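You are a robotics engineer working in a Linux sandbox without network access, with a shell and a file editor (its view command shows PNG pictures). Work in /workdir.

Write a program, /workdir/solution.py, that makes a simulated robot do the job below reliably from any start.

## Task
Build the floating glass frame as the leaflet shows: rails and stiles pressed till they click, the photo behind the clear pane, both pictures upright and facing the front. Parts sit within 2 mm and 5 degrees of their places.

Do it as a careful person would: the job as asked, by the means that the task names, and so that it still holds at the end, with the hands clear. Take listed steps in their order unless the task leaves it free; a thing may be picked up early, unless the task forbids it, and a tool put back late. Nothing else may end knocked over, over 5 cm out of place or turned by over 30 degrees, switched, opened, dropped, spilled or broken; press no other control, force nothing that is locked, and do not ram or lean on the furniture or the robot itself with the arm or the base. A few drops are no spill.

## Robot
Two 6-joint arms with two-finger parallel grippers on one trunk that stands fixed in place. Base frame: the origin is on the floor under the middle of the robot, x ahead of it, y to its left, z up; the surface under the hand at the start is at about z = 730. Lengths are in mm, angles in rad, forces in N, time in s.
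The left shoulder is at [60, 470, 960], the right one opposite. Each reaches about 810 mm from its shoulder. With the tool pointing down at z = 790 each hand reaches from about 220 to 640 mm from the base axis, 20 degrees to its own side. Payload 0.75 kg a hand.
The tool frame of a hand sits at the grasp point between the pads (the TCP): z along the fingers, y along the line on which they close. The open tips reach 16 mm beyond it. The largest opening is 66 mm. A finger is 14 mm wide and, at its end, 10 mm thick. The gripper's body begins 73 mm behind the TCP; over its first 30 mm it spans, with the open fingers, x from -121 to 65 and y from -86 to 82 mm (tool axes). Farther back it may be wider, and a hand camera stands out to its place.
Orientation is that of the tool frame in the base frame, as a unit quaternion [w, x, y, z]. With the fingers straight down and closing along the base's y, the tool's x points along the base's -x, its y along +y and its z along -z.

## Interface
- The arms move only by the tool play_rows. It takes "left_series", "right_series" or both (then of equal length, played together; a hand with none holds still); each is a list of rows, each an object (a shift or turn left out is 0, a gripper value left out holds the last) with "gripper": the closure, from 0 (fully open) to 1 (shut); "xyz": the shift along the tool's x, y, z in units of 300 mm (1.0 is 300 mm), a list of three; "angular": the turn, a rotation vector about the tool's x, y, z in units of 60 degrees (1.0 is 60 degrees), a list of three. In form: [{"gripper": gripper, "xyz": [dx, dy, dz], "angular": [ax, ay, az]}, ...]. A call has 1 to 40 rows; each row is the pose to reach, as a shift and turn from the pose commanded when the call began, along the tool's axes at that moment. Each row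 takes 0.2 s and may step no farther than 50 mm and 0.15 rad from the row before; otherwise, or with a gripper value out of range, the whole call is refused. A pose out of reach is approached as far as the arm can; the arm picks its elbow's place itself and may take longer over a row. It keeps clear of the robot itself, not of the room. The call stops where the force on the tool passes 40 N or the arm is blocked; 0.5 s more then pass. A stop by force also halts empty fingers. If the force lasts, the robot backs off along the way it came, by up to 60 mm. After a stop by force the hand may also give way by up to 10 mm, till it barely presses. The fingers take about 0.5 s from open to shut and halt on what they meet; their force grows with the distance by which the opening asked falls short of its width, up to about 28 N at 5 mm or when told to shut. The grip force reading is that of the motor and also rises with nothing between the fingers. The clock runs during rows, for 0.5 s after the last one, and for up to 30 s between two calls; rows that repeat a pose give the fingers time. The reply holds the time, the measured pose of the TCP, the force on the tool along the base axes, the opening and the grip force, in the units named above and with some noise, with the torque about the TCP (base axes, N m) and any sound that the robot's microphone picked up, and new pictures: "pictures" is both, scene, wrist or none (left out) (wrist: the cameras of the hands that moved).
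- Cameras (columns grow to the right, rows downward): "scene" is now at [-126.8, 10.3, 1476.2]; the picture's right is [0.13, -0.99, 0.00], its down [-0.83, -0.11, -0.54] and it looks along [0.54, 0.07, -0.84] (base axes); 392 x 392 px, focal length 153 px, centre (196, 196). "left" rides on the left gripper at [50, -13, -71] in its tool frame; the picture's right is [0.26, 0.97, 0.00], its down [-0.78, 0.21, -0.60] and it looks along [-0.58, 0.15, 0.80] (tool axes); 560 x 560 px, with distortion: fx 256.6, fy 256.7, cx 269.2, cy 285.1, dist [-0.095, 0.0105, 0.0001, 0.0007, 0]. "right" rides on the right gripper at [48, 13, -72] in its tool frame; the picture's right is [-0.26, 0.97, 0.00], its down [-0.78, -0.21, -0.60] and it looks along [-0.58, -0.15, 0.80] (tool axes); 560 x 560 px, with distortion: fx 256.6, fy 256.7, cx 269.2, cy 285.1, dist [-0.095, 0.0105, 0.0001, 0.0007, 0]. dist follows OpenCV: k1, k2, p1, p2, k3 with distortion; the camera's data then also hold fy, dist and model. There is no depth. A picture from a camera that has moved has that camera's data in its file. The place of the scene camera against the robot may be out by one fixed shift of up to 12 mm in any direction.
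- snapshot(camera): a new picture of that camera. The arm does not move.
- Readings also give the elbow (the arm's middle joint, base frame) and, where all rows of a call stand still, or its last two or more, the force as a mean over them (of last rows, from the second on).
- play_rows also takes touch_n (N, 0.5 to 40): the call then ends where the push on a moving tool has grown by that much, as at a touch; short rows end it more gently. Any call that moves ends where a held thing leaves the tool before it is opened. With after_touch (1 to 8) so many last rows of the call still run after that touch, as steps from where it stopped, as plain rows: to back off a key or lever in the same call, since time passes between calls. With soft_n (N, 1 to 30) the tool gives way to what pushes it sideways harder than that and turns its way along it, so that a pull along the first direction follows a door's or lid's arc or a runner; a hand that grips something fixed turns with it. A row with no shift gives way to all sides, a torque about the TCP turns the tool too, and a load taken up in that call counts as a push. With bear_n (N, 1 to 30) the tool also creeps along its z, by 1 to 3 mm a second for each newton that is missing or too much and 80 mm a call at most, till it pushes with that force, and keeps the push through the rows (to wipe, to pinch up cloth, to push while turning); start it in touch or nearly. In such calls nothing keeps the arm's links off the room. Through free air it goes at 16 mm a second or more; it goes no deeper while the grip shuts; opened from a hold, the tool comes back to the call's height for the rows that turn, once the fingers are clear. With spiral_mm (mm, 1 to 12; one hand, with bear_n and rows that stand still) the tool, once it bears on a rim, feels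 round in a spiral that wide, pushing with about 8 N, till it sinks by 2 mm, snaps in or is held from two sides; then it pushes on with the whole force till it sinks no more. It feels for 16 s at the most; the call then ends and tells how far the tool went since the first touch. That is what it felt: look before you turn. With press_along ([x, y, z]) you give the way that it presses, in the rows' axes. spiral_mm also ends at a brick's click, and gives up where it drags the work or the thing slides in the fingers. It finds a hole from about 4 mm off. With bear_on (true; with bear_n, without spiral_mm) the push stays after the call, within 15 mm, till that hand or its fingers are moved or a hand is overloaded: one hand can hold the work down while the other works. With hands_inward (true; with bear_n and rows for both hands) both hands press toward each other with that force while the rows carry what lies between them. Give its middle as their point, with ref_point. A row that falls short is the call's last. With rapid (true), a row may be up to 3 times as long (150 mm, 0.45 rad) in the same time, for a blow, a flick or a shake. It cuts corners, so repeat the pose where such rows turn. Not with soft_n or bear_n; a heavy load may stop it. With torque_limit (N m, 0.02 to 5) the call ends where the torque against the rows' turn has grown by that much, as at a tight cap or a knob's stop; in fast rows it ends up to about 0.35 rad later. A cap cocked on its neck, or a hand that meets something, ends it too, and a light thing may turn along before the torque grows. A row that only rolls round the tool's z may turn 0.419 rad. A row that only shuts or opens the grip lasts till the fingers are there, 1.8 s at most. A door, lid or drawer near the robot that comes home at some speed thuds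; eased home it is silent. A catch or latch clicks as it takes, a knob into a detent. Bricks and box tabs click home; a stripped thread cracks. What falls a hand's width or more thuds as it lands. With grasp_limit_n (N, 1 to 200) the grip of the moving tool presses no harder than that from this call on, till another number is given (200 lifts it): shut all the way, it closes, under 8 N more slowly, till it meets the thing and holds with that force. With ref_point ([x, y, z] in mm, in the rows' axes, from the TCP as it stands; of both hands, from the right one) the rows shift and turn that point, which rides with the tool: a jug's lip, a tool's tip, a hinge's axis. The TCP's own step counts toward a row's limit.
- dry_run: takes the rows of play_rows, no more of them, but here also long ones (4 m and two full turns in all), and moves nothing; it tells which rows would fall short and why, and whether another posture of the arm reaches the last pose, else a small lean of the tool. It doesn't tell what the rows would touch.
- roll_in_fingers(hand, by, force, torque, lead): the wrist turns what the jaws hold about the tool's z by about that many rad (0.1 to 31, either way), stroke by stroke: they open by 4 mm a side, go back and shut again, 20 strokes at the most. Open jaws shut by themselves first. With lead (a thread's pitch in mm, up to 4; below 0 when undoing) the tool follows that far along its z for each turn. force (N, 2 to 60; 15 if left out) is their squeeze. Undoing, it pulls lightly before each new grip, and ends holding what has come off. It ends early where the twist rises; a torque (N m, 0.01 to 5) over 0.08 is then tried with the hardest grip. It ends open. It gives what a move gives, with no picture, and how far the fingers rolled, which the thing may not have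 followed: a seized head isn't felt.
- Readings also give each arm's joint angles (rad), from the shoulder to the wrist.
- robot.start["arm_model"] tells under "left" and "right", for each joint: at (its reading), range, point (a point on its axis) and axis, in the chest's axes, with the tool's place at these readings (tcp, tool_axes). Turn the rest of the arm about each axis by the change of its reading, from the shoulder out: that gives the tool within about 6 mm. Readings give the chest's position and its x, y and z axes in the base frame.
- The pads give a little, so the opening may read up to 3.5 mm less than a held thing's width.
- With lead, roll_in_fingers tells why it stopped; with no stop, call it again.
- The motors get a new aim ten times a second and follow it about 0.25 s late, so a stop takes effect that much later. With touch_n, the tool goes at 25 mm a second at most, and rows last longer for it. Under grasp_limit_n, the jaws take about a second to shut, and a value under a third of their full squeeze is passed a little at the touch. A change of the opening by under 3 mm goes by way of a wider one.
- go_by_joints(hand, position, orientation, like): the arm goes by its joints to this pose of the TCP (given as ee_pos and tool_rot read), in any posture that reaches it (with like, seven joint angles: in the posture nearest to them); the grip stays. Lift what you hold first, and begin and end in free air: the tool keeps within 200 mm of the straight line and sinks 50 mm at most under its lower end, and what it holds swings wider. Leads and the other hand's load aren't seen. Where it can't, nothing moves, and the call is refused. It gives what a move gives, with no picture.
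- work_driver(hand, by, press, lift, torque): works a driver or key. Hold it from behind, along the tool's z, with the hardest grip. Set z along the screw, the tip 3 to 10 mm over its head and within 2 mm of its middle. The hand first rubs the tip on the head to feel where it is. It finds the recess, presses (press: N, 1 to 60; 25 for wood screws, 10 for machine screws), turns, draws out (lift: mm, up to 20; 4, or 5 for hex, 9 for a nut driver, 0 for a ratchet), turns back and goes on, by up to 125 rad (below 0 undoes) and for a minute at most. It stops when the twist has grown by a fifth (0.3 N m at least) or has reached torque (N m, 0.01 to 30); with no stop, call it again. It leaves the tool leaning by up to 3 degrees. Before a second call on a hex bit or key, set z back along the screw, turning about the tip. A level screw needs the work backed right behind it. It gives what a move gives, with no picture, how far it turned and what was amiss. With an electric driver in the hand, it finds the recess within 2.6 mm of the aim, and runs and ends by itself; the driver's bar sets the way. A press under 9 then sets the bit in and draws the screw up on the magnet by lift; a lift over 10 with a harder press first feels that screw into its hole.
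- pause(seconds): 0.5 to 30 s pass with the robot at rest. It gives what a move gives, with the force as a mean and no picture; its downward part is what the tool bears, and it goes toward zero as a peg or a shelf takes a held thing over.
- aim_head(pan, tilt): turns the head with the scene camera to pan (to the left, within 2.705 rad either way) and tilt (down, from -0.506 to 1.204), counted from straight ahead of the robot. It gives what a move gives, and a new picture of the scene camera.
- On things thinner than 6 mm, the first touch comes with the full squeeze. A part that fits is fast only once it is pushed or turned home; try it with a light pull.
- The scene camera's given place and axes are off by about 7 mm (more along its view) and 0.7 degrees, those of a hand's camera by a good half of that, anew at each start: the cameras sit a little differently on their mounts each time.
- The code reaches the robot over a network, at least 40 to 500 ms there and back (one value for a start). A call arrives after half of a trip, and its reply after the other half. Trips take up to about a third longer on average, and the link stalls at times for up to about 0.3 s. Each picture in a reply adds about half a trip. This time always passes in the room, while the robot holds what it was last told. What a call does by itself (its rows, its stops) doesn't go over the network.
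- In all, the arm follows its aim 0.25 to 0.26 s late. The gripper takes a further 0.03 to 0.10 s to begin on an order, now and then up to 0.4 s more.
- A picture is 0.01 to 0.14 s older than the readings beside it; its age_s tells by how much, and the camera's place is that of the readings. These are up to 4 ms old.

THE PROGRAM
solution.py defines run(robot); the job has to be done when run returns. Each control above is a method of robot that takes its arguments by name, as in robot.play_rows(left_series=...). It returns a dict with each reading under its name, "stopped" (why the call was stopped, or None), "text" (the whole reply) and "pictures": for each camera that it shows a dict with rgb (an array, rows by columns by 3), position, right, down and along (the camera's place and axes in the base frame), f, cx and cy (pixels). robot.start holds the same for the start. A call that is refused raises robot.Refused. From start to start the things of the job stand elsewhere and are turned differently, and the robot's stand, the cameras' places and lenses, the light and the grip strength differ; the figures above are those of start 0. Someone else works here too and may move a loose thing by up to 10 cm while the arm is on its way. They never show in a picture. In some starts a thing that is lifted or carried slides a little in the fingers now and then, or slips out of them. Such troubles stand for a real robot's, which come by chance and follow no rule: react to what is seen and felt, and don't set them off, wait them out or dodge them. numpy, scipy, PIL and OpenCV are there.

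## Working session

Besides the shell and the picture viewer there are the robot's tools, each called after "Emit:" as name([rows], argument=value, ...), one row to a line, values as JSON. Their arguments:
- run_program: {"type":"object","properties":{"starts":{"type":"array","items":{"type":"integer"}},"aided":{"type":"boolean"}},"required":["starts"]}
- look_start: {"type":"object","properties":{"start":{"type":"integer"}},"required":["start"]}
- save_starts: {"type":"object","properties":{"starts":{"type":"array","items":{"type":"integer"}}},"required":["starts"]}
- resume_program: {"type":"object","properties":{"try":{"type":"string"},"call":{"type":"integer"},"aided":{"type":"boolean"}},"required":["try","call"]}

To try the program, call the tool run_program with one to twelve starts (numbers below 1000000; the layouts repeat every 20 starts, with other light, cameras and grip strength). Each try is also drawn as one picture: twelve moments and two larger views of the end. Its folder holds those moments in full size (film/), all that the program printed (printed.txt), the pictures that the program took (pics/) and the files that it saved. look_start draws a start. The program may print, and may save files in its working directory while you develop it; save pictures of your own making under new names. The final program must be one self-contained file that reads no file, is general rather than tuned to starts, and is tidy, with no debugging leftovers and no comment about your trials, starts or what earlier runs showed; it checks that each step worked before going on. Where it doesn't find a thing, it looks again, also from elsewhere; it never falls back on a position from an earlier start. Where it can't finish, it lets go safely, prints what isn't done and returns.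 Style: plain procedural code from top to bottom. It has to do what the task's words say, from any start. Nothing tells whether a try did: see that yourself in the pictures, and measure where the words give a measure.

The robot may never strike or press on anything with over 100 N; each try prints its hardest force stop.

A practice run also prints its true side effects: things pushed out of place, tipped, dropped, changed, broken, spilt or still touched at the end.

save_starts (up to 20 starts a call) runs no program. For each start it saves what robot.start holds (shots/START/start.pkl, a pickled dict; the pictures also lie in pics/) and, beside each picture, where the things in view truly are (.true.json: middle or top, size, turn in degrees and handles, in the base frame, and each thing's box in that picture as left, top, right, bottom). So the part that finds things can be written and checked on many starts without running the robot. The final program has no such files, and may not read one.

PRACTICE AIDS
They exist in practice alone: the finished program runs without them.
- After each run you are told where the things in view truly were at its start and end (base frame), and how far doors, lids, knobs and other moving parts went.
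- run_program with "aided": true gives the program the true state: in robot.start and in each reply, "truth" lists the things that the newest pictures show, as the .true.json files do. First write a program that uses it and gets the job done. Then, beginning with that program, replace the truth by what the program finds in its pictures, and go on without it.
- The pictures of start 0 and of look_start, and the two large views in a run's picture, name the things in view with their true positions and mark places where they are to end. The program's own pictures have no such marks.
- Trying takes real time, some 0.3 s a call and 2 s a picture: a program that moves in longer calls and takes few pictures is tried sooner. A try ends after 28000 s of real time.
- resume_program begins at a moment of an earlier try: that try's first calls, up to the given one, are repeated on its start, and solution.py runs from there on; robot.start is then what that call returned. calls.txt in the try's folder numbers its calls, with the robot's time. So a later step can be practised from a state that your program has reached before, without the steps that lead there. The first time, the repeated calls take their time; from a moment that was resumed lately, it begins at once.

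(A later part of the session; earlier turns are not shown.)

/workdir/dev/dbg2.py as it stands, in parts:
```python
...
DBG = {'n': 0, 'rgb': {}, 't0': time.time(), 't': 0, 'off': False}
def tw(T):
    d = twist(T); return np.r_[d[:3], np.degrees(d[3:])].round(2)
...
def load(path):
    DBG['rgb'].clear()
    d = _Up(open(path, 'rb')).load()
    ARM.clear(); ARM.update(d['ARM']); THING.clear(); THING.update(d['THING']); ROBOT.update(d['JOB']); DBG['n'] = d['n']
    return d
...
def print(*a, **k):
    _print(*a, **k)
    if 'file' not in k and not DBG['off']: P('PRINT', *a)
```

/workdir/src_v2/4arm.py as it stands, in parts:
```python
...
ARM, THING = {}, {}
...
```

```bash
cd /workdir && ./lg 021_start21 468 487 'LOOK|moved|REL' | cut -c1-200; python - <<'E'
exec(open('dev/off.py').read()); exec(open('dev/dbg2.py').read()); DBG['off']=True
for n in (470,473,476,479,482,485):
    load('runs/021_start21/seen_%03d.pkl'%n); a=ARM['left']; print(n,a['read'],np.degrees(a['command']-a['read']),tw(THING['photo pane']['T']))
E
```

```text
[468 701s] l 33 at [483.46 2.38 1078.42] F [4.0, -3.2, 1.5] op 2.4 
[468 701s] miss [-1.75 -0.47 6.29] [-0.37 -0.56 0.15] dq [-0.19 -0.75 0.3 0.13 -0.38 -0.12] side [-1 1 -1 1 1 -1]
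[470 701s] innov l [0.42 0.01 -0.35 0.05 -0.04 0.07] sd [0.33 0.29 0.48 0.05 0.05 0.07]
[470 701s] innov r [-0.05 -0.14 0.13 0.03 -0.02 0.01] sd [0.25 0.23 0.21 0.04 0.03 0.05]
[470 701s] BEGIN enter photo pane [1 -1]
[471 706s] l 9 at [481.38 -9.68 1085.58] F [-3.0, 2.1, -1.2] op 2.4 
[471 706s] miss [0.15 2.19 6.42] [-0.55 0.01 0.39] dq [0.25 -1.66 2.22 -0.34 -0.94 0.17] side [-1 1 -1 1 1 -1]
[473 706s] innov l [0.86 -1.22 -0.41 0.13 0.08 0.04] sd [0.31 0.3 0.42 0.05 0.05 0.07]
[473 706s] innov r [0.25 -0.29 0.01 0.02 0.01 -0.07] sd [0.25 0.23 0.21 0.04 0.03 0.05]
[474 709s] l 5 at [483.25 -14.26 1074.84] F [-1.3, 1.6, -0.6] op 2.4 
[474 709s] miss [-0.66 -0.49 -0.89] [0.17 -0.18 -0.28] dq [-0.11 -0.4 0.91 0.11 -0.34 0.5] side [-1 1 -1 1 1 -1]
[476 709s] innov l [-1.86 1.1 2.02 -0.66 -0.27 -0.34] sd [0.3 0.27 0.41 0.05 0.05 0.09]
[476 709s] innov r [0.05 -0.08 -0.14 -0.02 0.03 -0.01] sd [0.24 0.23 0.21 0.04 0.03 0.05]
[477 712s] l 4 at [485.91 -14.79 1066.51] F [0.2, -0.8, -3.8] op 2.4 
[477 712s] miss [2.19 -1.42 -9.9] [0.62 0.56 -0.19] dq [0.03 2.06 -2.28 0.08 1.03 -0.31] side [1 -1 1 1 -1 1]
[479 712s] innov l [1.39 -0.54 -1.89 0.55 0.1 0.4] sd [0.27 0.25 0.35 0.05 0.04 0.07]
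[479 712s] innov r [-0.34 0.37 0.24 0.04 -0.04 0.1] sd [0.23 0.21 0.2 0.04 0.03 0.05]
[480 714s] l 4 at [484.67 -14.94 1065.3] F [5.0, -4.2, -1.6] op 2.4 
[480 714s] miss [1.23 -1.18 -10.43] [0.51 0.84 0.41] dq [-0.04 -1.58 5.06 0. -2.42 0.83] side [1 1 -1 -1 1 -1]
[482 714s] innov l [0.26 -0.22 -0.07 0.05 0.11 0.02] sd [0.25 0.25 0.35 0.05 0.04 0.07]
[482 714s] innov r [-0.03 0.17 -0.19 -0. 0.01 0.03] sd [0.23 0.21 0.2 0.04 0.03 0.05]
[483 716s] l 5 at [483.21 -13.16 1076.8] F [3.3, -4.1, -1.1] op 2.4 
[483 716s] miss [-0.75 0.12 0.21] [0.08 0.28 -0.05] dq [-0. 0.86 -1.81 -0.07 1.05 -0.6] side [1 1 -1 -1 1 -1]
[485 716s] innov l [0.16 -0.11 -0.3 0.03 -0.06 -0.05] sd [0.26 0.25 0.36 0.05 0.04 0.07]
[485 716s] innov r [0.25 -0.15 0.03 0.01 0. -0.06] sd [0.23 0.21 0.2 0.04 0.03 0.05]
[486 719s] l 5 at [483. -11.86 1071.64] F [10.2, -8.6, 2.2] op 2.4 
[487 723s] l 19 at [482.7 -3.16 1059.64] F [2.3, -2.7, -1.9] op 2.4 
470 [-0.63  0.63  0.81 -0.66  1.19 -2.12] [ 0.07 -0.1  -0.39  0.05  0.23 -0.11] [-98.88   1.14 106.78 -98.75  99.52 -43.88]
473 [-0.67  0.84  0.32 -0.5   1.47 -2.36] [ 0.11  1.36 -3.25 -0.02  1.45 -0.69] [-98.72   0.93 106.66 -98.82  99.31 -43.96]
476 [-0.68  0.86  0.33 -0.5   1.47 -2.35] [ 0.08  2.14 -5.14  0.09  2.28 -1.28] [-99.2    1.18 107.01 -99.15  98.86 -44.54]
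479 [-0.68  0.85  0.38 -0.49  1.43 -2.34] [ 0.24 -0.19 -2.05 -0.14  0.97 -0.22] [-99.28   1.1  106.53 -98.87  99.52 -43.84]
482 [-0.68  0.86  0.37 -0.49  1.44 -2.35] [ 0.18  1.15 -3.25 -0.09  1.46 -0.73] [-99.52   0.98 107.09 -98.88  99.17 -44.04]
485 [-0.68  0.86  0.33 -0.5   1.46 -2.36] [ 0.16  1.72 -4.19 -0.13  1.9  -0.99] [-99.07   0.86 106.84 -98.9   99.33 -43.86]
```

```bash
cd /workdir && ls && wc -l src/*
```

```text
build.py
dev
lg
lr
pics
resume.txt
runs
shots
solution.py
src
src_v1
src_v2
start0
tab.py
   78 src/1geo.py
  133 src/2shapes.py
  252 src/3vis.py
  377 src/4arm.py
  329 src/5see.py
  213 src/6act.py
  212 src/7fit.py
   65 src/8main.py
 1659 total
```

```bash
cd /workdir && cat src/1geo.py src/2shapes.py src/4arm.py
```

```text
"""Builds the floating glass frame with two arms.

Every part is found by fitting its shape to the edges in the hand cameras' pictures. The same fits teach the program
how far each arm truly is from its readings. One hand carries a part while the other hand's camera watches it.
Lengths are in mm; poses are 4 x 4 matrices in a frame that is tied to the plinth and lies near the base frame."""
import functools
import itertools

import cv2
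import numpy as np
from scipy.spatial.transform import Rotation

# ---------------------------------------------------------------- poses

X, Y, Z = np.eye(3)
HANDS = ("left", "right")
OTHER = {"left": "right", "right": "left"}
RNG = np.random.default_rng(0)


def pose(p=(0, 0, 0), R=None):
    T = np.eye(4)
    T[:3, 3] = p
    if R is not None:
        T[:3, :3] = R
    return T


def shift(x=0.0, y=0.0, z=0.0):
    return pose((x, y, z))


def from_twist(d):
    return pose(d[:3], cv2.Rodrigues(np.array(d[3:], float))[0])


def twist(T):
    return np.r_[T[:3, 3], Rotation.from_matrix(T[:3, :3]).as_rotvec()]


def turn(axis, degrees):
    return pose(R=cv2.Rodrigues(np.radians(degrees) * axis)[0])


def inv(T):
    return pose(-T[:3, :3].T @ T[:3, 3], T[:3, :3].T)


def apply(T, points):
    return np.asarray(points, float) @ T[:3, :3].T + T[:3, 3]


def unit(v):
    return v / np.maximum(np.linalg.norm(v, axis=-1, keepdims=True), 1e-9)


def apart(A, B):
    """Distance (mm) and angle (degrees) between two poses."""
    cosine = (np.sum(A[:3, :3] * B[:3, :3]) - 1) / 2
    return np.linalg.norm(A[:3, 3] - B[:3, 3]), np.degrees(np.arccos(np.clip(cosine, -1, 1)))


def aim(azimuth, tilt, roll=0.0):
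    """Tool orientation: straight down, leaned by tilt toward azimuth, rolled about its own axis."""
    return turn(Z, azimuth) @ turn(Y, 180 - tilt) @ turn(Z, roll)


def levelled(T, like):
    """The second pose, slid and turned on the table to where the first one is."""
    D = T @ inv(like)
    return pose([*T[:2, 3], like[2, 3]]) @ turn(Z, np.degrees(np.arctan2(D[1, 0], D[0, 0]))) @ pose(R=like[:3, :3])


def spread(mm, degrees, T=np.eye(4)):
    """Covariance of the pose T, in its own axes, from deviations along and about the world's axes."""
    axes = np.kron(np.eye(2), T[:3, :3])
    return axes.T @ np.diag(np.r_[np.ones(3) * mm, np.radians(np.ones(3) * degrees)] ** 2 + 1e-10) @ axes


# ---------------------------------------------------------------- shapes

UNKNOWN, BOARD, WALNUT, BLACK, PALE, WHITE, GLASS, STAND, HOLLOW, PRINT, HAND = range(11)
COLOURS = np.log([[135, 118, 100], [205, 175, 125], [125, 75, 55], [42, 42, 46], [215, 170, 105], [215, 212, 205],
                  [110, 165, 145], [150, 105, 70], [18, 14, 12], [130, 95, 60], [35, 35, 35]])
FAINT = np.zeros((len(COLOURS),) * 2, bool)    # pairs of materials whose common edge often does not show
FAINT[[BLACK, PALE, PALE, WHITE, GLASS], [HOLLOW, BOARD, UNKNOWN, UNKNOWN, UNKNOWN]] = True
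CORNER_PAIRS = [(a, b) for a in range(8) for b in range(a) if bin(a ^ b).count("1") == 1]
FACES = np.array([(0, 1, 3), (4, 7, 5), (0, 5, 1), (2, 3, 7), (0, 2, 6), (1, 7, 3)])


def box(x0, x1, y0, y1, z0, z1):
    return np.array(list(itertools.product((x0, x1), (y0, y1), (z0, z1))), float)


def wedge(z0, rect0, z1, rect1):
    """Corners of a solid that runs from one rectangle (x0, x1, y0, y1) to another."""
    corners = box(*rect0, z0, z1)
    corners[1::2] = box(*rect1, z0, z1)[1::2]
    return corners


def cut(blocks, hole):
    """The boxes that remain when a box is taken out of some boxes."""
    rest = []
    for block in blocks:
        lo, hi = block[0].copy(), block[7].copy()
        if (hole[0] >= hi).any() or (hole[7] <= lo).any():
            rest.append(block)
            continue
        for k in range(3):
            for end, limit, other in ((lo, hole[0, k], hi), (hi, hole[7, k], lo)):
                if lo[k] < limit < hi[k]:
                    far = other.copy()
                    far[k] = limit
                    rest.append(box(*np.sort([end, far], axis=0).T.ravel()))
                    end[k] = limit
    return rest


def planes_of(solids):
    """The six outward planes (normal, offset) of each solid."""
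    solids = np.array(solids)
    a, b, c = (solids[:, FACES[:, k]] for k in range(3))
    normals = unit(np.cross(b - a, c - a))
    normals *= np.sign(np.sum(normals * (a - solids.mean(1, keepdims=True)), axis=2, keepdims=True))
    return np.concatenate([normals, np.sum(normals * a, axis=2, keepdims=True)], axis=2)


def shape(solids, holes=(), pins=(), pitch=3.0, bulk=None):
    """A rigid thing: solids as (corners, material), box holes in the first solid, round pins along z.

    bulk lists the solids to keep clear of, where they differ from what is seen."""
    main = [solids[0][0]]
    for hole in holes:
        main = cut(main, hole)
    rods = [(box(x - .8 * r, x + .8 * r, y - .8 * r, y + .8 * r, z0, z1), PALE) for x, y, z0, z1, r in pins]
    blocks = [(corners, solids[0][1]) for corners in main] + list(solids[1:]) + rods
    outlined = [corners for corners, material in solids if material not in (HAND, STAND)] + list(holes)
    lines = [(c[a], c[b], 0.0) for c in outlined for a, b in CORNER_PAIRS]
    lines += [(np.array([x, y, z0]), np.array([x, y, z1]), side * r) for x, y, z0, z1, r in pins for side in (-1, 1)]
    samples = [np.zeros((0, 8))]
    for k, (a, b, radius) in enumerate(lines):
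        length = np.linalg.norm(b - a)
        if length > 4:
            n = int(np.clip(length / pitch, 4, 40))
            samples.append(np.c_[np.linspace(a, b, n + 2)[1:-1], np.tile([*(b - a) / length, radius, k], (n, 1))])
    samples = np.vstack(samples)
    return {"planes": planes_of([c for c, _ in blocks]), "materials": np.array([m for _, m in blocks]),
            "hollow": solids[0][0][[0, 7]] if holes else None, "bulk": bulk or [c for c, _ in list(solids) + rods],
            "points": samples[:, :3], "tangents": samples[:, 3:6], "radii": samples[:, 6],
            "lines": samples[:, 7].astype(int),
            "crosswise": np.abs(samples[:, 3 + np.ptp(solids[0][0] if bulk is None else bulk[0], axis=0).argmax()]) < .5}


def hand_solids(opening, grow=0.0):
    """The gripper in its tool frame: fingers, slider, wrist, camera and the housing opposite the camera."""
    sections = [(16 + grow, (-1, 9, 0, 1.5)), (-35, (-21, 19, 4, 25)), (-47, (-27, 27, 6, 28)), (-75, (-28, 27, 8, 29))]
    sections = [(z, np.add(rect, [-grow, grow, -grow, grow])) for z, rect in sections]
    fingers = [(wedge(*b, *a) + [0, opening / 2, 0]) * [1, side, 1]
               for side in (-1, 1) for a, b in zip(sections, sections[1:])]
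    return fingers + [box(-32, 28, -90, 90, -109, -69), box(-50, 45, -45, 45, -235, -105),
                      box(24, 70, -40, 40, -125, -60), box(-126, -45, -32, 32, -150, -77)]


def finger_shape(side):
    return shape([(wedge(-28, (-16.4, 17.5, 3.85, 20.6), 16, (-1.2, 8.8, -.15, 1.25)) * [1, side, 1], BLACK),
                  (wedge(-60, (-34, 31, 4, 32), -24, (-23, 20, 2, 25)) * [1, side, 1], HAND)], pitch=1.5)


# ---------------------------------------------------------------- the kit

BOARD_TOP, PLINTH_HEIGHT, POCKET_DEPTH, SLOT_DEPTH = 739, 20, 7, 8
RAIL_HEIGHT, STILE_LENGTH, GROOVE_DEPTH, TENON_LENGTH, DOWEL_LENGTH, PANE_HEIGHT = 24, 137, 5, 12, 10, 146
STANDS = {"photo pane": (19.7, 240), "clear pane": (94.7, 300), "backdrop": (115, -255)}    # on the parts board
RIMS = [(box(-1.5, 1.5, -52.5, 52.5, PANE_HEIGHT - .1, PANE_HEIGHT), GLASS),
        (box(-1.5, 1.5, -52.5, 52.5, 0, .1), GLASS),
        (box(-1.5, 1.5, -52.5, -52.4, 0, PANE_HEIGHT), GLASS), (box(-1.5, 1.5, 52.4, 52.5, 0, PANE_HEIGHT), GLASS)]
PANE = [box(-1.5, 1.5, -52.5, 52.5, 0, PANE_HEIGHT)]
STILE = shape([(box(-14, 14, -9, 9, 0, STILE_LENGTH), BLACK), (box(-7.8, 7.8, -3.8, 3.8, -TENON_LENGTH, 0), PALE)],
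              [box(-3.5, 3.5, 4, 9, 0, STILE_LENGTH), box(-3.5, 3.5, -9, -4, 0, STILE_LENGTH)],
              [(0, 0, STILE_LENGTH, STILE_LENGTH + DOWEL_LENGTH - 2, 3)])
SHAPES = {
    "board": shape([(box(-175, 175, -400, 400, -9, 0), BOARD)] +
                   [(box(x - 14, x + 14, y - 38, y + 38, 0, 22), STAND) for x, y in STANDS.values()], pitch=12),
    "plinth": shape([(box(-55, 55, -110, 110, -PLINTH_HEIGHT, 0), WALNUT)],
                    [box(-40.5, -11.5, -66.5, 66.5, -POCKET_DEPTH, 0), box(33.2, 39.2, -91, 91, -SLOT_DEPTH, 0)]),
    "bottom rail": shape([(box(-14, 14, -66, 66, 0, RAIL_HEIGHT), BLACK)],
                         [box(-3.5, 3.5, -52.8, 52.8, RAIL_HEIGHT - GROOVE_DEPTH, RAIL_HEIGHT),
                          box(-8.4, 8.4, 52.8, 61.4, 11, RAIL_HEIGHT), box(-8.4, 8.4, -61.4, -52.8, 11, RAIL_HEIGHT)]),
    "first stile": STILE,
    "second stile": STILE,
    "photo pane": shape(RIMS + [(box(-1.7, -1.3, -32, 32, 25, 121), WHITE),
                                (box(-1.75, -1.7, -29.5, 29.5, 27.5, 118.5), PRINT)], bulk=PANE),
    "clear pane": shape(RIMS, bulk=PANE),
    "top rail": shape([(box(-14, 14, -66, 66, 0, 16), BLACK)]),
    "backdrop": shape([(box(-2.5, 2.5, -90, 90, 0, 215), WHITE), (box(-2.55, -2.5, -73, 73, 22, 201), PRINT)], pitch=5),
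}
POCKET = shift(-26, 0, -POCKET_DEPTH)
PLACES = {    # on the plinth
    "bottom rail": POCKET,
    "first stile": POCKET @ shift(0, 57, RAIL_HEIGHT),
    "second stile": POCKET @ shift(0, -57, RAIL_HEIGHT),
    "photo pane": POCKET @ shift(1.75, 0, RAIL_HEIGHT - GROOVE_DEPTH),
    "clear pane": POCKET @ shift(-1.75, 0, RAIL_HEIGHT - GROOVE_DEPTH),
    "top rail": POCKET @ shift(0, 0, RAIL_HEIGHT + STILE_LENGTH),
    "backdrop": shift(36.2, 0, -SLOT_DEPTH),
}
STILES, RAILS = ("first stile", "second stile"), ("bottom rail", "top rail")
PANES = ("photo pane", "clear pane")
STILE_LIES = [shift(z=z) @ turn(Z, 90) @ turn(Y, -90) @ turn(Z, roll) @ shift(z=-STILE_LENGTH / 2)
              for z, roll in ((14, 0), (9, 90))]    # on a narrow and on a wide face, along y about its middle

# ---------------------------------------------------------------- the arms: geometry and what is learnt of it

SHOULDERS = {"left": shift(60, 470, 960), "right": shift(60, -470, 960)}
LINKS = [(2, 0, 0), (1, 0, 0), (1, 60, 300), (2, 0, 300), (1, 0, 0), (2, 0, 0)]    # axis, offset along x and z
UPPER_ARM, FOREARM, TOOL = np.hypot(60, 300), 300, shift(z=199.8)
LOWEST, HIGHEST = np.array([-1.9, -1.3, .42, -2.85, .28, -2.85]), np.array([1.9, 1.12, 2.75, 2.85, 2.05, 2.85])
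RESTING = {"left": np.array([-.15, -.45, 1.9, 0, 1.5, 0]), "right": np.array([.15, -.45, 1.9, 0, 1.5, 0])}
STIFFNESS = np.array([150, 230, 280, 70, 90, 8])    # of the joints, in N m a radian
WORK_CENTRE = shift(500, 0, 760)
# How an arm may differ from its readings: joint offsets, bending under its weight, joint errors that change on the
# way, the pose of its stand against the plinth, and the pose of the tool on the wrist.
WANDER = np.radians([.1, .12, .15, .3, .3, .3])
ARM_DOUBT = np.r_[np.radians([.7, .7, .9, 2, 2, 3]), np.radians([0, .3, .5, 1.5, 1.5, 0]), WANDER,
                  12, 12, 4, np.radians([.1, .1, 1.2]), 3, 3, 3, np.radians([1, 1, 1])] + 1e-6
ARM, THING = {}, {}


def frames(geometry, q):
    """The frames of the six joints and of the tool."""
    T, poses = geometry[0], []
    for (axis, x, z), c, s in zip(LINKS, np.cos(q), np.sin(q)):
        T = T @ np.array([[c, -s, 0, x], [s, c, 0, 0], [0, 0, 1, z], [0, 0, 0, 1]] if axis == 2 else
                         [[c, 0, s, x], [0, 1, 0, 0], [-s, 0, c, z], [0, 0, 0, 1]])
        poses.append(T)
    return poses + [T @ geometry[1]]


def angles(geometry, T):
    """The joint angles that put the tool at T, or as near to it as the arm reaches."""
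    T = inv(geometry[0]) @ T @ inv(geometry[1])
    x, y, z = T[:3, 3]
    reach = min(np.sqrt(x * x + y * y + z * z), UPPER_ARM + FOREARM - .01)
    upper, lower = (np.arccos(np.clip((a * a + reach * reach - b * b) / (2 * a * reach), -1, 1))
                    for a, b in ((UPPER_ARM, FOREARM), (FOREARM, UPPER_ARM)))
    heading, lean = np.arctan2(y, x), np.arctan2(np.hypot(x, y), z)
    M = (turn(Z, np.degrees(heading)) @ turn(Y, np.degrees(lean + lower))).T @ T
    shoulder = lean - upper - np.arctan2(60, 300)
    return np.array([heading, shoulder, lean + lower - shoulder, np.arctan2(M[1, 2], M[0, 2]),
                     np.arccos(np.clip(M[2, 2], -1, 1)), np.arctan2(M[2, 1], -M[2, 0])])


def nominal(hand):
    return SHOULDERS[hand], TOOL


def learnt(hand, errors):
    return WORK_CENTRE @ from_twist(errors[18:24]) @ inv(WORK_CENTRE) @ SHOULDERS[hand], TOOL @ from_twist(errors[24:])


def bend(hand, q, errors):
    """True joint angles less those that are read."""
    joints = frames(nominal(hand), q)
    weight = apply(joints[-1], [0, 0, -110])
    load = [np.cross(weight - T[:3, 3], -Z) @ T[:3, axis] / 300 for T, (axis, _, _) in zip(joints, LINKS)]
    return errors[:6] + errors[6:12] * load + errors[12:18]


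def as_read(hand, q):
    read = q
    for _ in range(3):
        read = q - bend(hand, read, ARM[hand]["errors"])
    return read


def true_tool(hand, errors):
    read = ARM[hand]["read"]
    return frames(learnt(hand, errors), read + bend(hand, read, errors))[-1]


def tool(hand):
    return ARM[hand]["tool"]["T"]


def posture(hand, T):
    """True joint angles for a tool pose, or None where it is not well within reach."""
    q = angles(ARM[hand]["geometry"], T)
    return q if (q > LOWEST).all() and (q < HIGHEST).all() else None


def take_reading(hand, T=None):
    """Bring an arm's true posture up to date, with a newly read tool pose if there is one."""
    arm = ARM[hand]
    if T is not None:
        read = angles(nominal(hand), T)
        keep = np.exp(-np.abs(read - arm.get("read", read)).sum() / 1.5)
        fade = np.r_[np.ones(12), np.full(6, keep), np.ones(12)]
        arm["read"], arm["errors"], arm["doubt"] = read, arm["errors"] * fade, arm["doubt"] * np.outer(fade, fade)
        arm["doubt"][12:18, 12:18] += np.diag(WANDER ** 2) * (1 - keep ** 2)
    arm["geometry"] = learnt(hand, arm["errors"])
    arm["q"] = arm["read"] + bend(hand, arm["read"], arm["errors"])
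    arm["tool"]["T"] = frames(arm["geometry"], arm["q"])[-1]


def predict_tool(hand):
    """Give the tool's node the covariance that the arm's errors imply; return their effect on the tool."""
    arm = ARM[hand]
    arm["doubt"] += np.diag(np.r_[np.zeros(12), WANDER * .15, .1, .1, .05, 0, 0, 2e-4, np.zeros(6)] ** 2)
    back = inv(tool(hand))
    effect = np.stack([twist(back @ true_tool(hand, arm["errors"] + 1e-4 * e)) / 1e-4 for e in np.eye(30)], axis=1)
    arm["tool"]["cov"] = effect @ arm["doubt"] @ effect.T + spread(.02, .01)
    return effect, arm["tool"]["cov"]


def learn_arm(hand, effect, prior):
    """Kalman step: take over into the arm's errors what the pictures made of the tool's node."""
    arm = ARM[hand]
    gain = arm["doubt"] @ effect.T @ np.linalg.inv(prior)
    for _ in range(3):
        arm["errors"] = arm["errors"] + gain @ twist(inv(true_tool(hand, arm["errors"])) @ tool(hand))
    arm["doubt"] = arm["doubt"] - gain @ (prior - arm["tool"]["cov"]) @ gain.T
    take_reading(hand)


# ---------------------------------------------------------------- keeping clear of things


def body(solids):
    """Solids made ready for distance queries: their planes, and points along their edges."""
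    ends = np.array(solids)[:, CORNER_PAIRS].reshape(-1, 2, 3)
    counts = np.minimum(np.linalg.norm(ends[:, 0] - ends[:, 1], axis=1) // 14, 14).astype(int) + 2
    edge = np.repeat(np.arange(len(ends)), counts)
    share = (np.arange(len(edge)) - (np.cumsum(counts) - counts)[edge]) / (counts[edge] - 1)
    points = ends[edge, 0] + share[:, None] * (ends[edge, 1] - ends[edge, 0])
    return planes_of(solids).transpose(1, 0, 2).astype(np.float32), np.unique(points, axis=0)


def distance(points, planes):
    """A lower bound on the least distance between some points and some solids."""
    if not len(points):
        return np.inf
    return float((planes[..., :3] @ points.T.astype(np.float32) - planes[..., 3:]).max(0).min())


def held(hand):
    return [name for name, thing in THING.items() if thing["parent"] is ARM[hand]["tool"]]


def holder(name):
    return next((hand for hand in HANDS if name in held(hand)), None)


def bulk(name, T=None):
    return [apply(where(THING[name]) if T is None else T, solid) for solid in SHAPES[name]["bulk"]]


def carried(hand):
    """The hand and what it holds, in the tool's frame."""
    return hand_solids(ARM[hand]["opening"]) + [s for name in held(hand) for s in bulk(name, THING[name]["T"])]


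def arm_solids(hand, q):
    joints = frames(ARM[hand]["geometry"], q)
    return [apply(joints[1], box(-45, 105, -45, 45, 0, 345)), apply(joints[2], box(-45, 45, -45, 45, 0, 335))] + \
           [apply(joints[-1], solid) for solid in carried(hand)]


def surroundings(without=()):
    """The robot's own stand, the table, the leaflet, whatever lies beside the board, and the things not in a hand."""
    solids = [box(-400, 190, -650, 650, 0, 836), box(-260, -100, -70, 70, 0, 1600)]
    solids += [apply(T, box(-190, 70, -70, 70, -130, 45)) for T in SHOULDERS.values()]
    solids.append(box(0, 1500, -1500, 1500, 0, BOARD_TOP - 9))
    if "board" in THING:
        beyond = [box(250, 900, -1500, 1500, -9, 275), box(50, 900, -1500, -450, -9, 45)]
        solids += [apply(where(THING["board"]), solid) for solid in beyond]
    return solids + [s for name in THING if name not in [*without, *held("left"), *held("right")] for s in bulk(name)]


def obstacles(hand, without=(), extra=()):
    return body(surroundings(without) + arm_solids(OTHER[hand], ARM[OTHER[hand]]["q"]) + list(extra))


def clearance(hand, q, mover, world):
    """The least distance between the world and the arm with the mover on its wrist."""
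    joints = frames(ARM[hand]["geometry"], q)
    near = apply(inv(joints[-1]), world[1])
    forearm = joints[2][:3, 3] + np.outer(np.arange(7) * 50, joints[2][:3, 2])
    return min(distance(apply(joints[-1], mover[1]), world[0]), distance(forearm, world[0]) - 50,
               distance(near[np.sum(near * near, axis=1) < 290 ** 2], mover[0]))


def way_length(a, b):
    return float(np.linalg.norm((a - b) * [550, 550, 400, 170, 230, 140]))


def route(hand, goal, margin=30):
    """A short way of postures to the goal that gains room as it leaves either end; None if there is none."""
    arm = ARM[hand]
    mover, world = body(carried(hand)), obstacles(hand)
    stops = [arm["q"], goal]
    room = [clearance(hand, q, mover, world) for q in stops]
    for q in stops[:2] * 40:
        T = frames(arm["geometry"], q)[-1]
        out = shift(*RNG.normal([-15, 0, 70], [35, 35, 55])) @ T @ shift(z=-RNG.uniform(0, 70))
        stops.append(posture(hand, out) if RNG.random() < .7 else
                     np.clip((stops[0] + goal) / 2 + RNG.normal([0, -.3, 0, 0, .1, 0], .35), LOWEST, HIGHEST))
    stops = [q for q in stops if q is not None]
    known = {}

    def is_free(leg):
        if leg not in known:
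            a, b = stops[leg[0]], stops[leg[1]]
            samples = np.linspace(a, b, int(way_length(a, b) / 22) + 2)[1:]
            known[leg] = all(clearance(hand, q, mover, world) >=
                             min(margin, *(r - 3 + .1 * way_length(q, end) for r, end in zip(room, stops)))
                             for q in samples[RNG.permutation(len(samples))])
        return known[leg]

    length = np.array([[way_length(a, b) for b in stops] for a in stops])
    ways = [(0, *via, 1) for n in range(3) for via in itertools.permutations(range(2, len(stops)), n)]
    for way in sorted(ways, key=lambda w: sum(length[leg] + 30 for leg in zip(w, w[1:]))):
        legs = list(zip(way, way[1:]))
        if all(known.get(leg, True) for leg in legs) and all(map(is_free, legs[::2] + legs[1::2])):
            return [stops[k] for k in way]
    return None


# ---------------------------------------------------------------- moving

ROBOT = {}


class Trouble(Exception):
    """A step did not work out."""


class Missing(Trouble):
    """A thing is not where it was thought to be."""

    def __init__(self, name, what):
        super().__init__(f"the {name} {what}")
        self.name = name


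def call(control, **arguments):
    """Use one of the robot's controls and take its readings."""
    try:
        reply = getattr(ROBOT["robot"], control)(**arguments)
    except ROBOT["robot"].Refused as refusal:
        raise Trouble(f"the robot refused: {refusal}") from refusal
    note_readings(reply)
    for line in reply["text"].splitlines():
        if line.startswith("heard"):
            ROBOT["clicks"] += line.count("snap") + line.count("click") - line.count("pop")
    return reply


def check_hold():
    """Notice a part that has left the fingers."""
    for hand, arm in ARM.items():
        for name in held(hand):
            if arm["opening"] < arm["width"] / 2:
                THING[name].update(T=where(THING[name]), parent=None)
                raise Missing(name, "has slipped out of the fingers")


def note_readings(reply):
    for hand in HANDS:
        if hand + "_ee_pos" in reply:
            w, x, y, z = reply[hand + "_tool_rot"]
            take_reading(hand, pose(reply[hand + "_ee_pos"], Rotation.from_quat([x, y, z, w]).as_matrix()))
            ARM[hand]["opening"] = reply[hand + "_opening"]


def lead(hand, read, side):
    """How far the command must lie beyond a posture, against sag and friction, when the joints turn to this side."""
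    reach = np.hypot(*(frames(nominal(hand), read)[-1] - SHOULDERS[hand])[:2, 3])
    return np.radians([0, (290 - reach) / 370, .3, 0, -.15, 0] + side * [.1, .5 + reach / 880, .21, .13, .1, .16])


def send(hand, commands):
    """Command the arm to postures, one a row. Returns whether it could follow them all."""
    arm = ARM[hand]
    poses = [frames(nominal(hand), arm["command"])[-1]]
    for a, b in zip([arm["command"], *commands], commands):
        mm, degrees = apart(poses[-1], frames(nominal(hand), b)[-1])
        parts = int(max(mm / 46, degrees / 7.8, np.abs(b - a).max() / .25)) + 1
        poses += [frames(nominal(hand), q)[-1] for q in np.linspace(a, b, parts + 1)[1:]]
    for first in range(0, len(poses) - 1, 40):
        steps = [twist(inv(poses[first]) @ T) for T in poses[first + 1:first + 41]]
        rows = [{"xyz": (d[:3] / 300).tolist(), "angular": (d[3:] / (np.pi / 3)).tolist()} for d in steps]
        reply = call("play_rows", **{hand + "_series": rows})
        followed = not reply["stopped"] and "out of reach" not in reply["text"]
        arm["command"] = commands[-1] if followed else arm["read"] + lead(hand, arm["read"], np.zeros(6))
        check_hold()
        if reply["stopped"]:
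            raise Trouble(f"the {hand} arm was stopped: {reply['stopped']}")
        if not followed:
            return False
    return True


def play(hand, postures, touching=False):
    """Lead the arm through true postures, one a row. The joints end unstrained, so that they do not creep."""
    arm = ARM[hand]
    commands, last, side = [], arm["read"], arm["side"]
    for read in [as_read(hand, q) for q in postures]:
        turning = np.abs(read - last) > np.radians([.03, .04, .05, .12, .12, .12])
        side, last = np.where(turning, np.sign(read - last), side), np.where(turning, read, last)
        commands.append(read + lead(hand, read, side))
    commands += [commands[-1], read + lead(hand, read, .4 * side)]
    arm["side"] = side
    if send(hand, commands) and not touching:    # what the arm missed by is made up for from now on
        arm["command"] = arm["read"] + lead(hand, arm["read"], .4 * side)


def bear(hand, steps, spot, jiggle=0.0):
    """Push through a spot of the tool's frame, in steps of (tool pose, force), one a row.

    The soft joints are strained so as to give just that force. Jiggling them frees them of their friction."""
    commands = []
    for k, (T, force) in enumerate(steps):
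        q = angles(ARM[hand]["geometry"], T)
        joints, read = frames(ARM[hand]["geometry"], q), as_read(hand, q)
        torque = np.array([np.cross(apply(T, spot) - J[:3, 3], force) @ J[:3, axis] / 1000
                           for J, (axis, _, _) in zip(joints, LINKS)])
        side = np.sign(angles(ARM[hand]["geometry"], shift(z=-1) @ T) - q)
        side = jiggle * RNG.choice([-1, 1], 6) if jiggle and k < len(steps) - 2 else side
        commands.append(read + lead(hand, read, side) + torque / STIFFNESS)
    ARM[hand]["side"] = side
    send(hand, commands)


def ease_off(hand):
    """Take the strain out of an arm where it stands."""
    read = ARM[hand]["read"]
    send(hand, list(np.linspace(ARM[hand]["command"], read + lead(hand, read, .4 * ARM[hand]["side"]), 4)[1:]))


def paced(hand, stops, pace):
    """Postures along a way, a row apart, that start and end slowly."""
    fine = np.vstack([np.linspace(a, b, 10, endpoint=False) for a, b in zip(stops, stops[1:])] + [stops[-1]])
    poses = [frames(ARM[hand]["geometry"], q)[-1] for q in fine]
    cost = np.cumsum([0] + [np.max(np.divide(apart(a, b), [pace, pace / 6])) + 1e-6 for a, b in zip(poses, poses[1:])])
    t = np.linspace(0, 1, int(1.2 * cost[-1]) + 3)[1:]
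    at = (t - .25 * np.sin(2 * np.pi * t) / (2 * np.pi)) * cost[-1]
    return np.stack([np.interp(at, cost, joint) for joint in fine.T], axis=1)


def make_way(hand, postures):
    """Take the other arm aside if it is empty and near where this one is to go."""
    other = OTHER[hand]
    coming = body([solid for q in postures for solid in arm_solids(hand, q)])
    if not held(other) and clearance(other, ARM[other]["q"], body(carried(other)), coming) < 45:
        travel(other, RESTING[other])


def travel(hand, goal):
    """Go to a posture through free air."""
    stops = route(hand, goal)
    if stops is None and goal is not RESTING[hand] and not held(OTHER[hand]):
        travel(OTHER[hand], RESTING[OTHER[hand]])
    stops = stops or route(hand, goal) or route(hand, goal, 12)
    if stops is None:
        raise Trouble(f"the {hand} arm finds no free way")
    play(hand, paced(hand, stops, 34 if held(hand) else 42))
    if way_length(ARM[hand]["q"], goal) > 60:
        raise Trouble(f"the {hand} arm does not get where it should")


def glide(hand, goal, pace=12.0, touching=False):
    """Take the tool along a straight line, by pace mm a row."""
    start = tool(hand)
    d = twist(inv(start) @ goal)
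    rows = int(np.max(np.divide(apart(start, goal), [pace, pace / 4]))) + 1
    play(hand, [angles(ARM[hand]["geometry"], start @ from_twist(d * (k + 1) / rows)) for k in range(rows)], touching)


def settle(hand, goal, within, tries=4):
    """Correct the tool in free air till it is within so many mm of a pose along that pose's axes."""
    for _ in range(tries):
        if (np.abs((inv(goal) @ tool(hand))[:3, 3]) > within).any():
            glide(hand, goal)


def set_grip(hand, opening):
    call("play_rows", **{hand + "_series": [{"gripper": float(np.clip(1 - opening / 66, 0, 1))}]})
```

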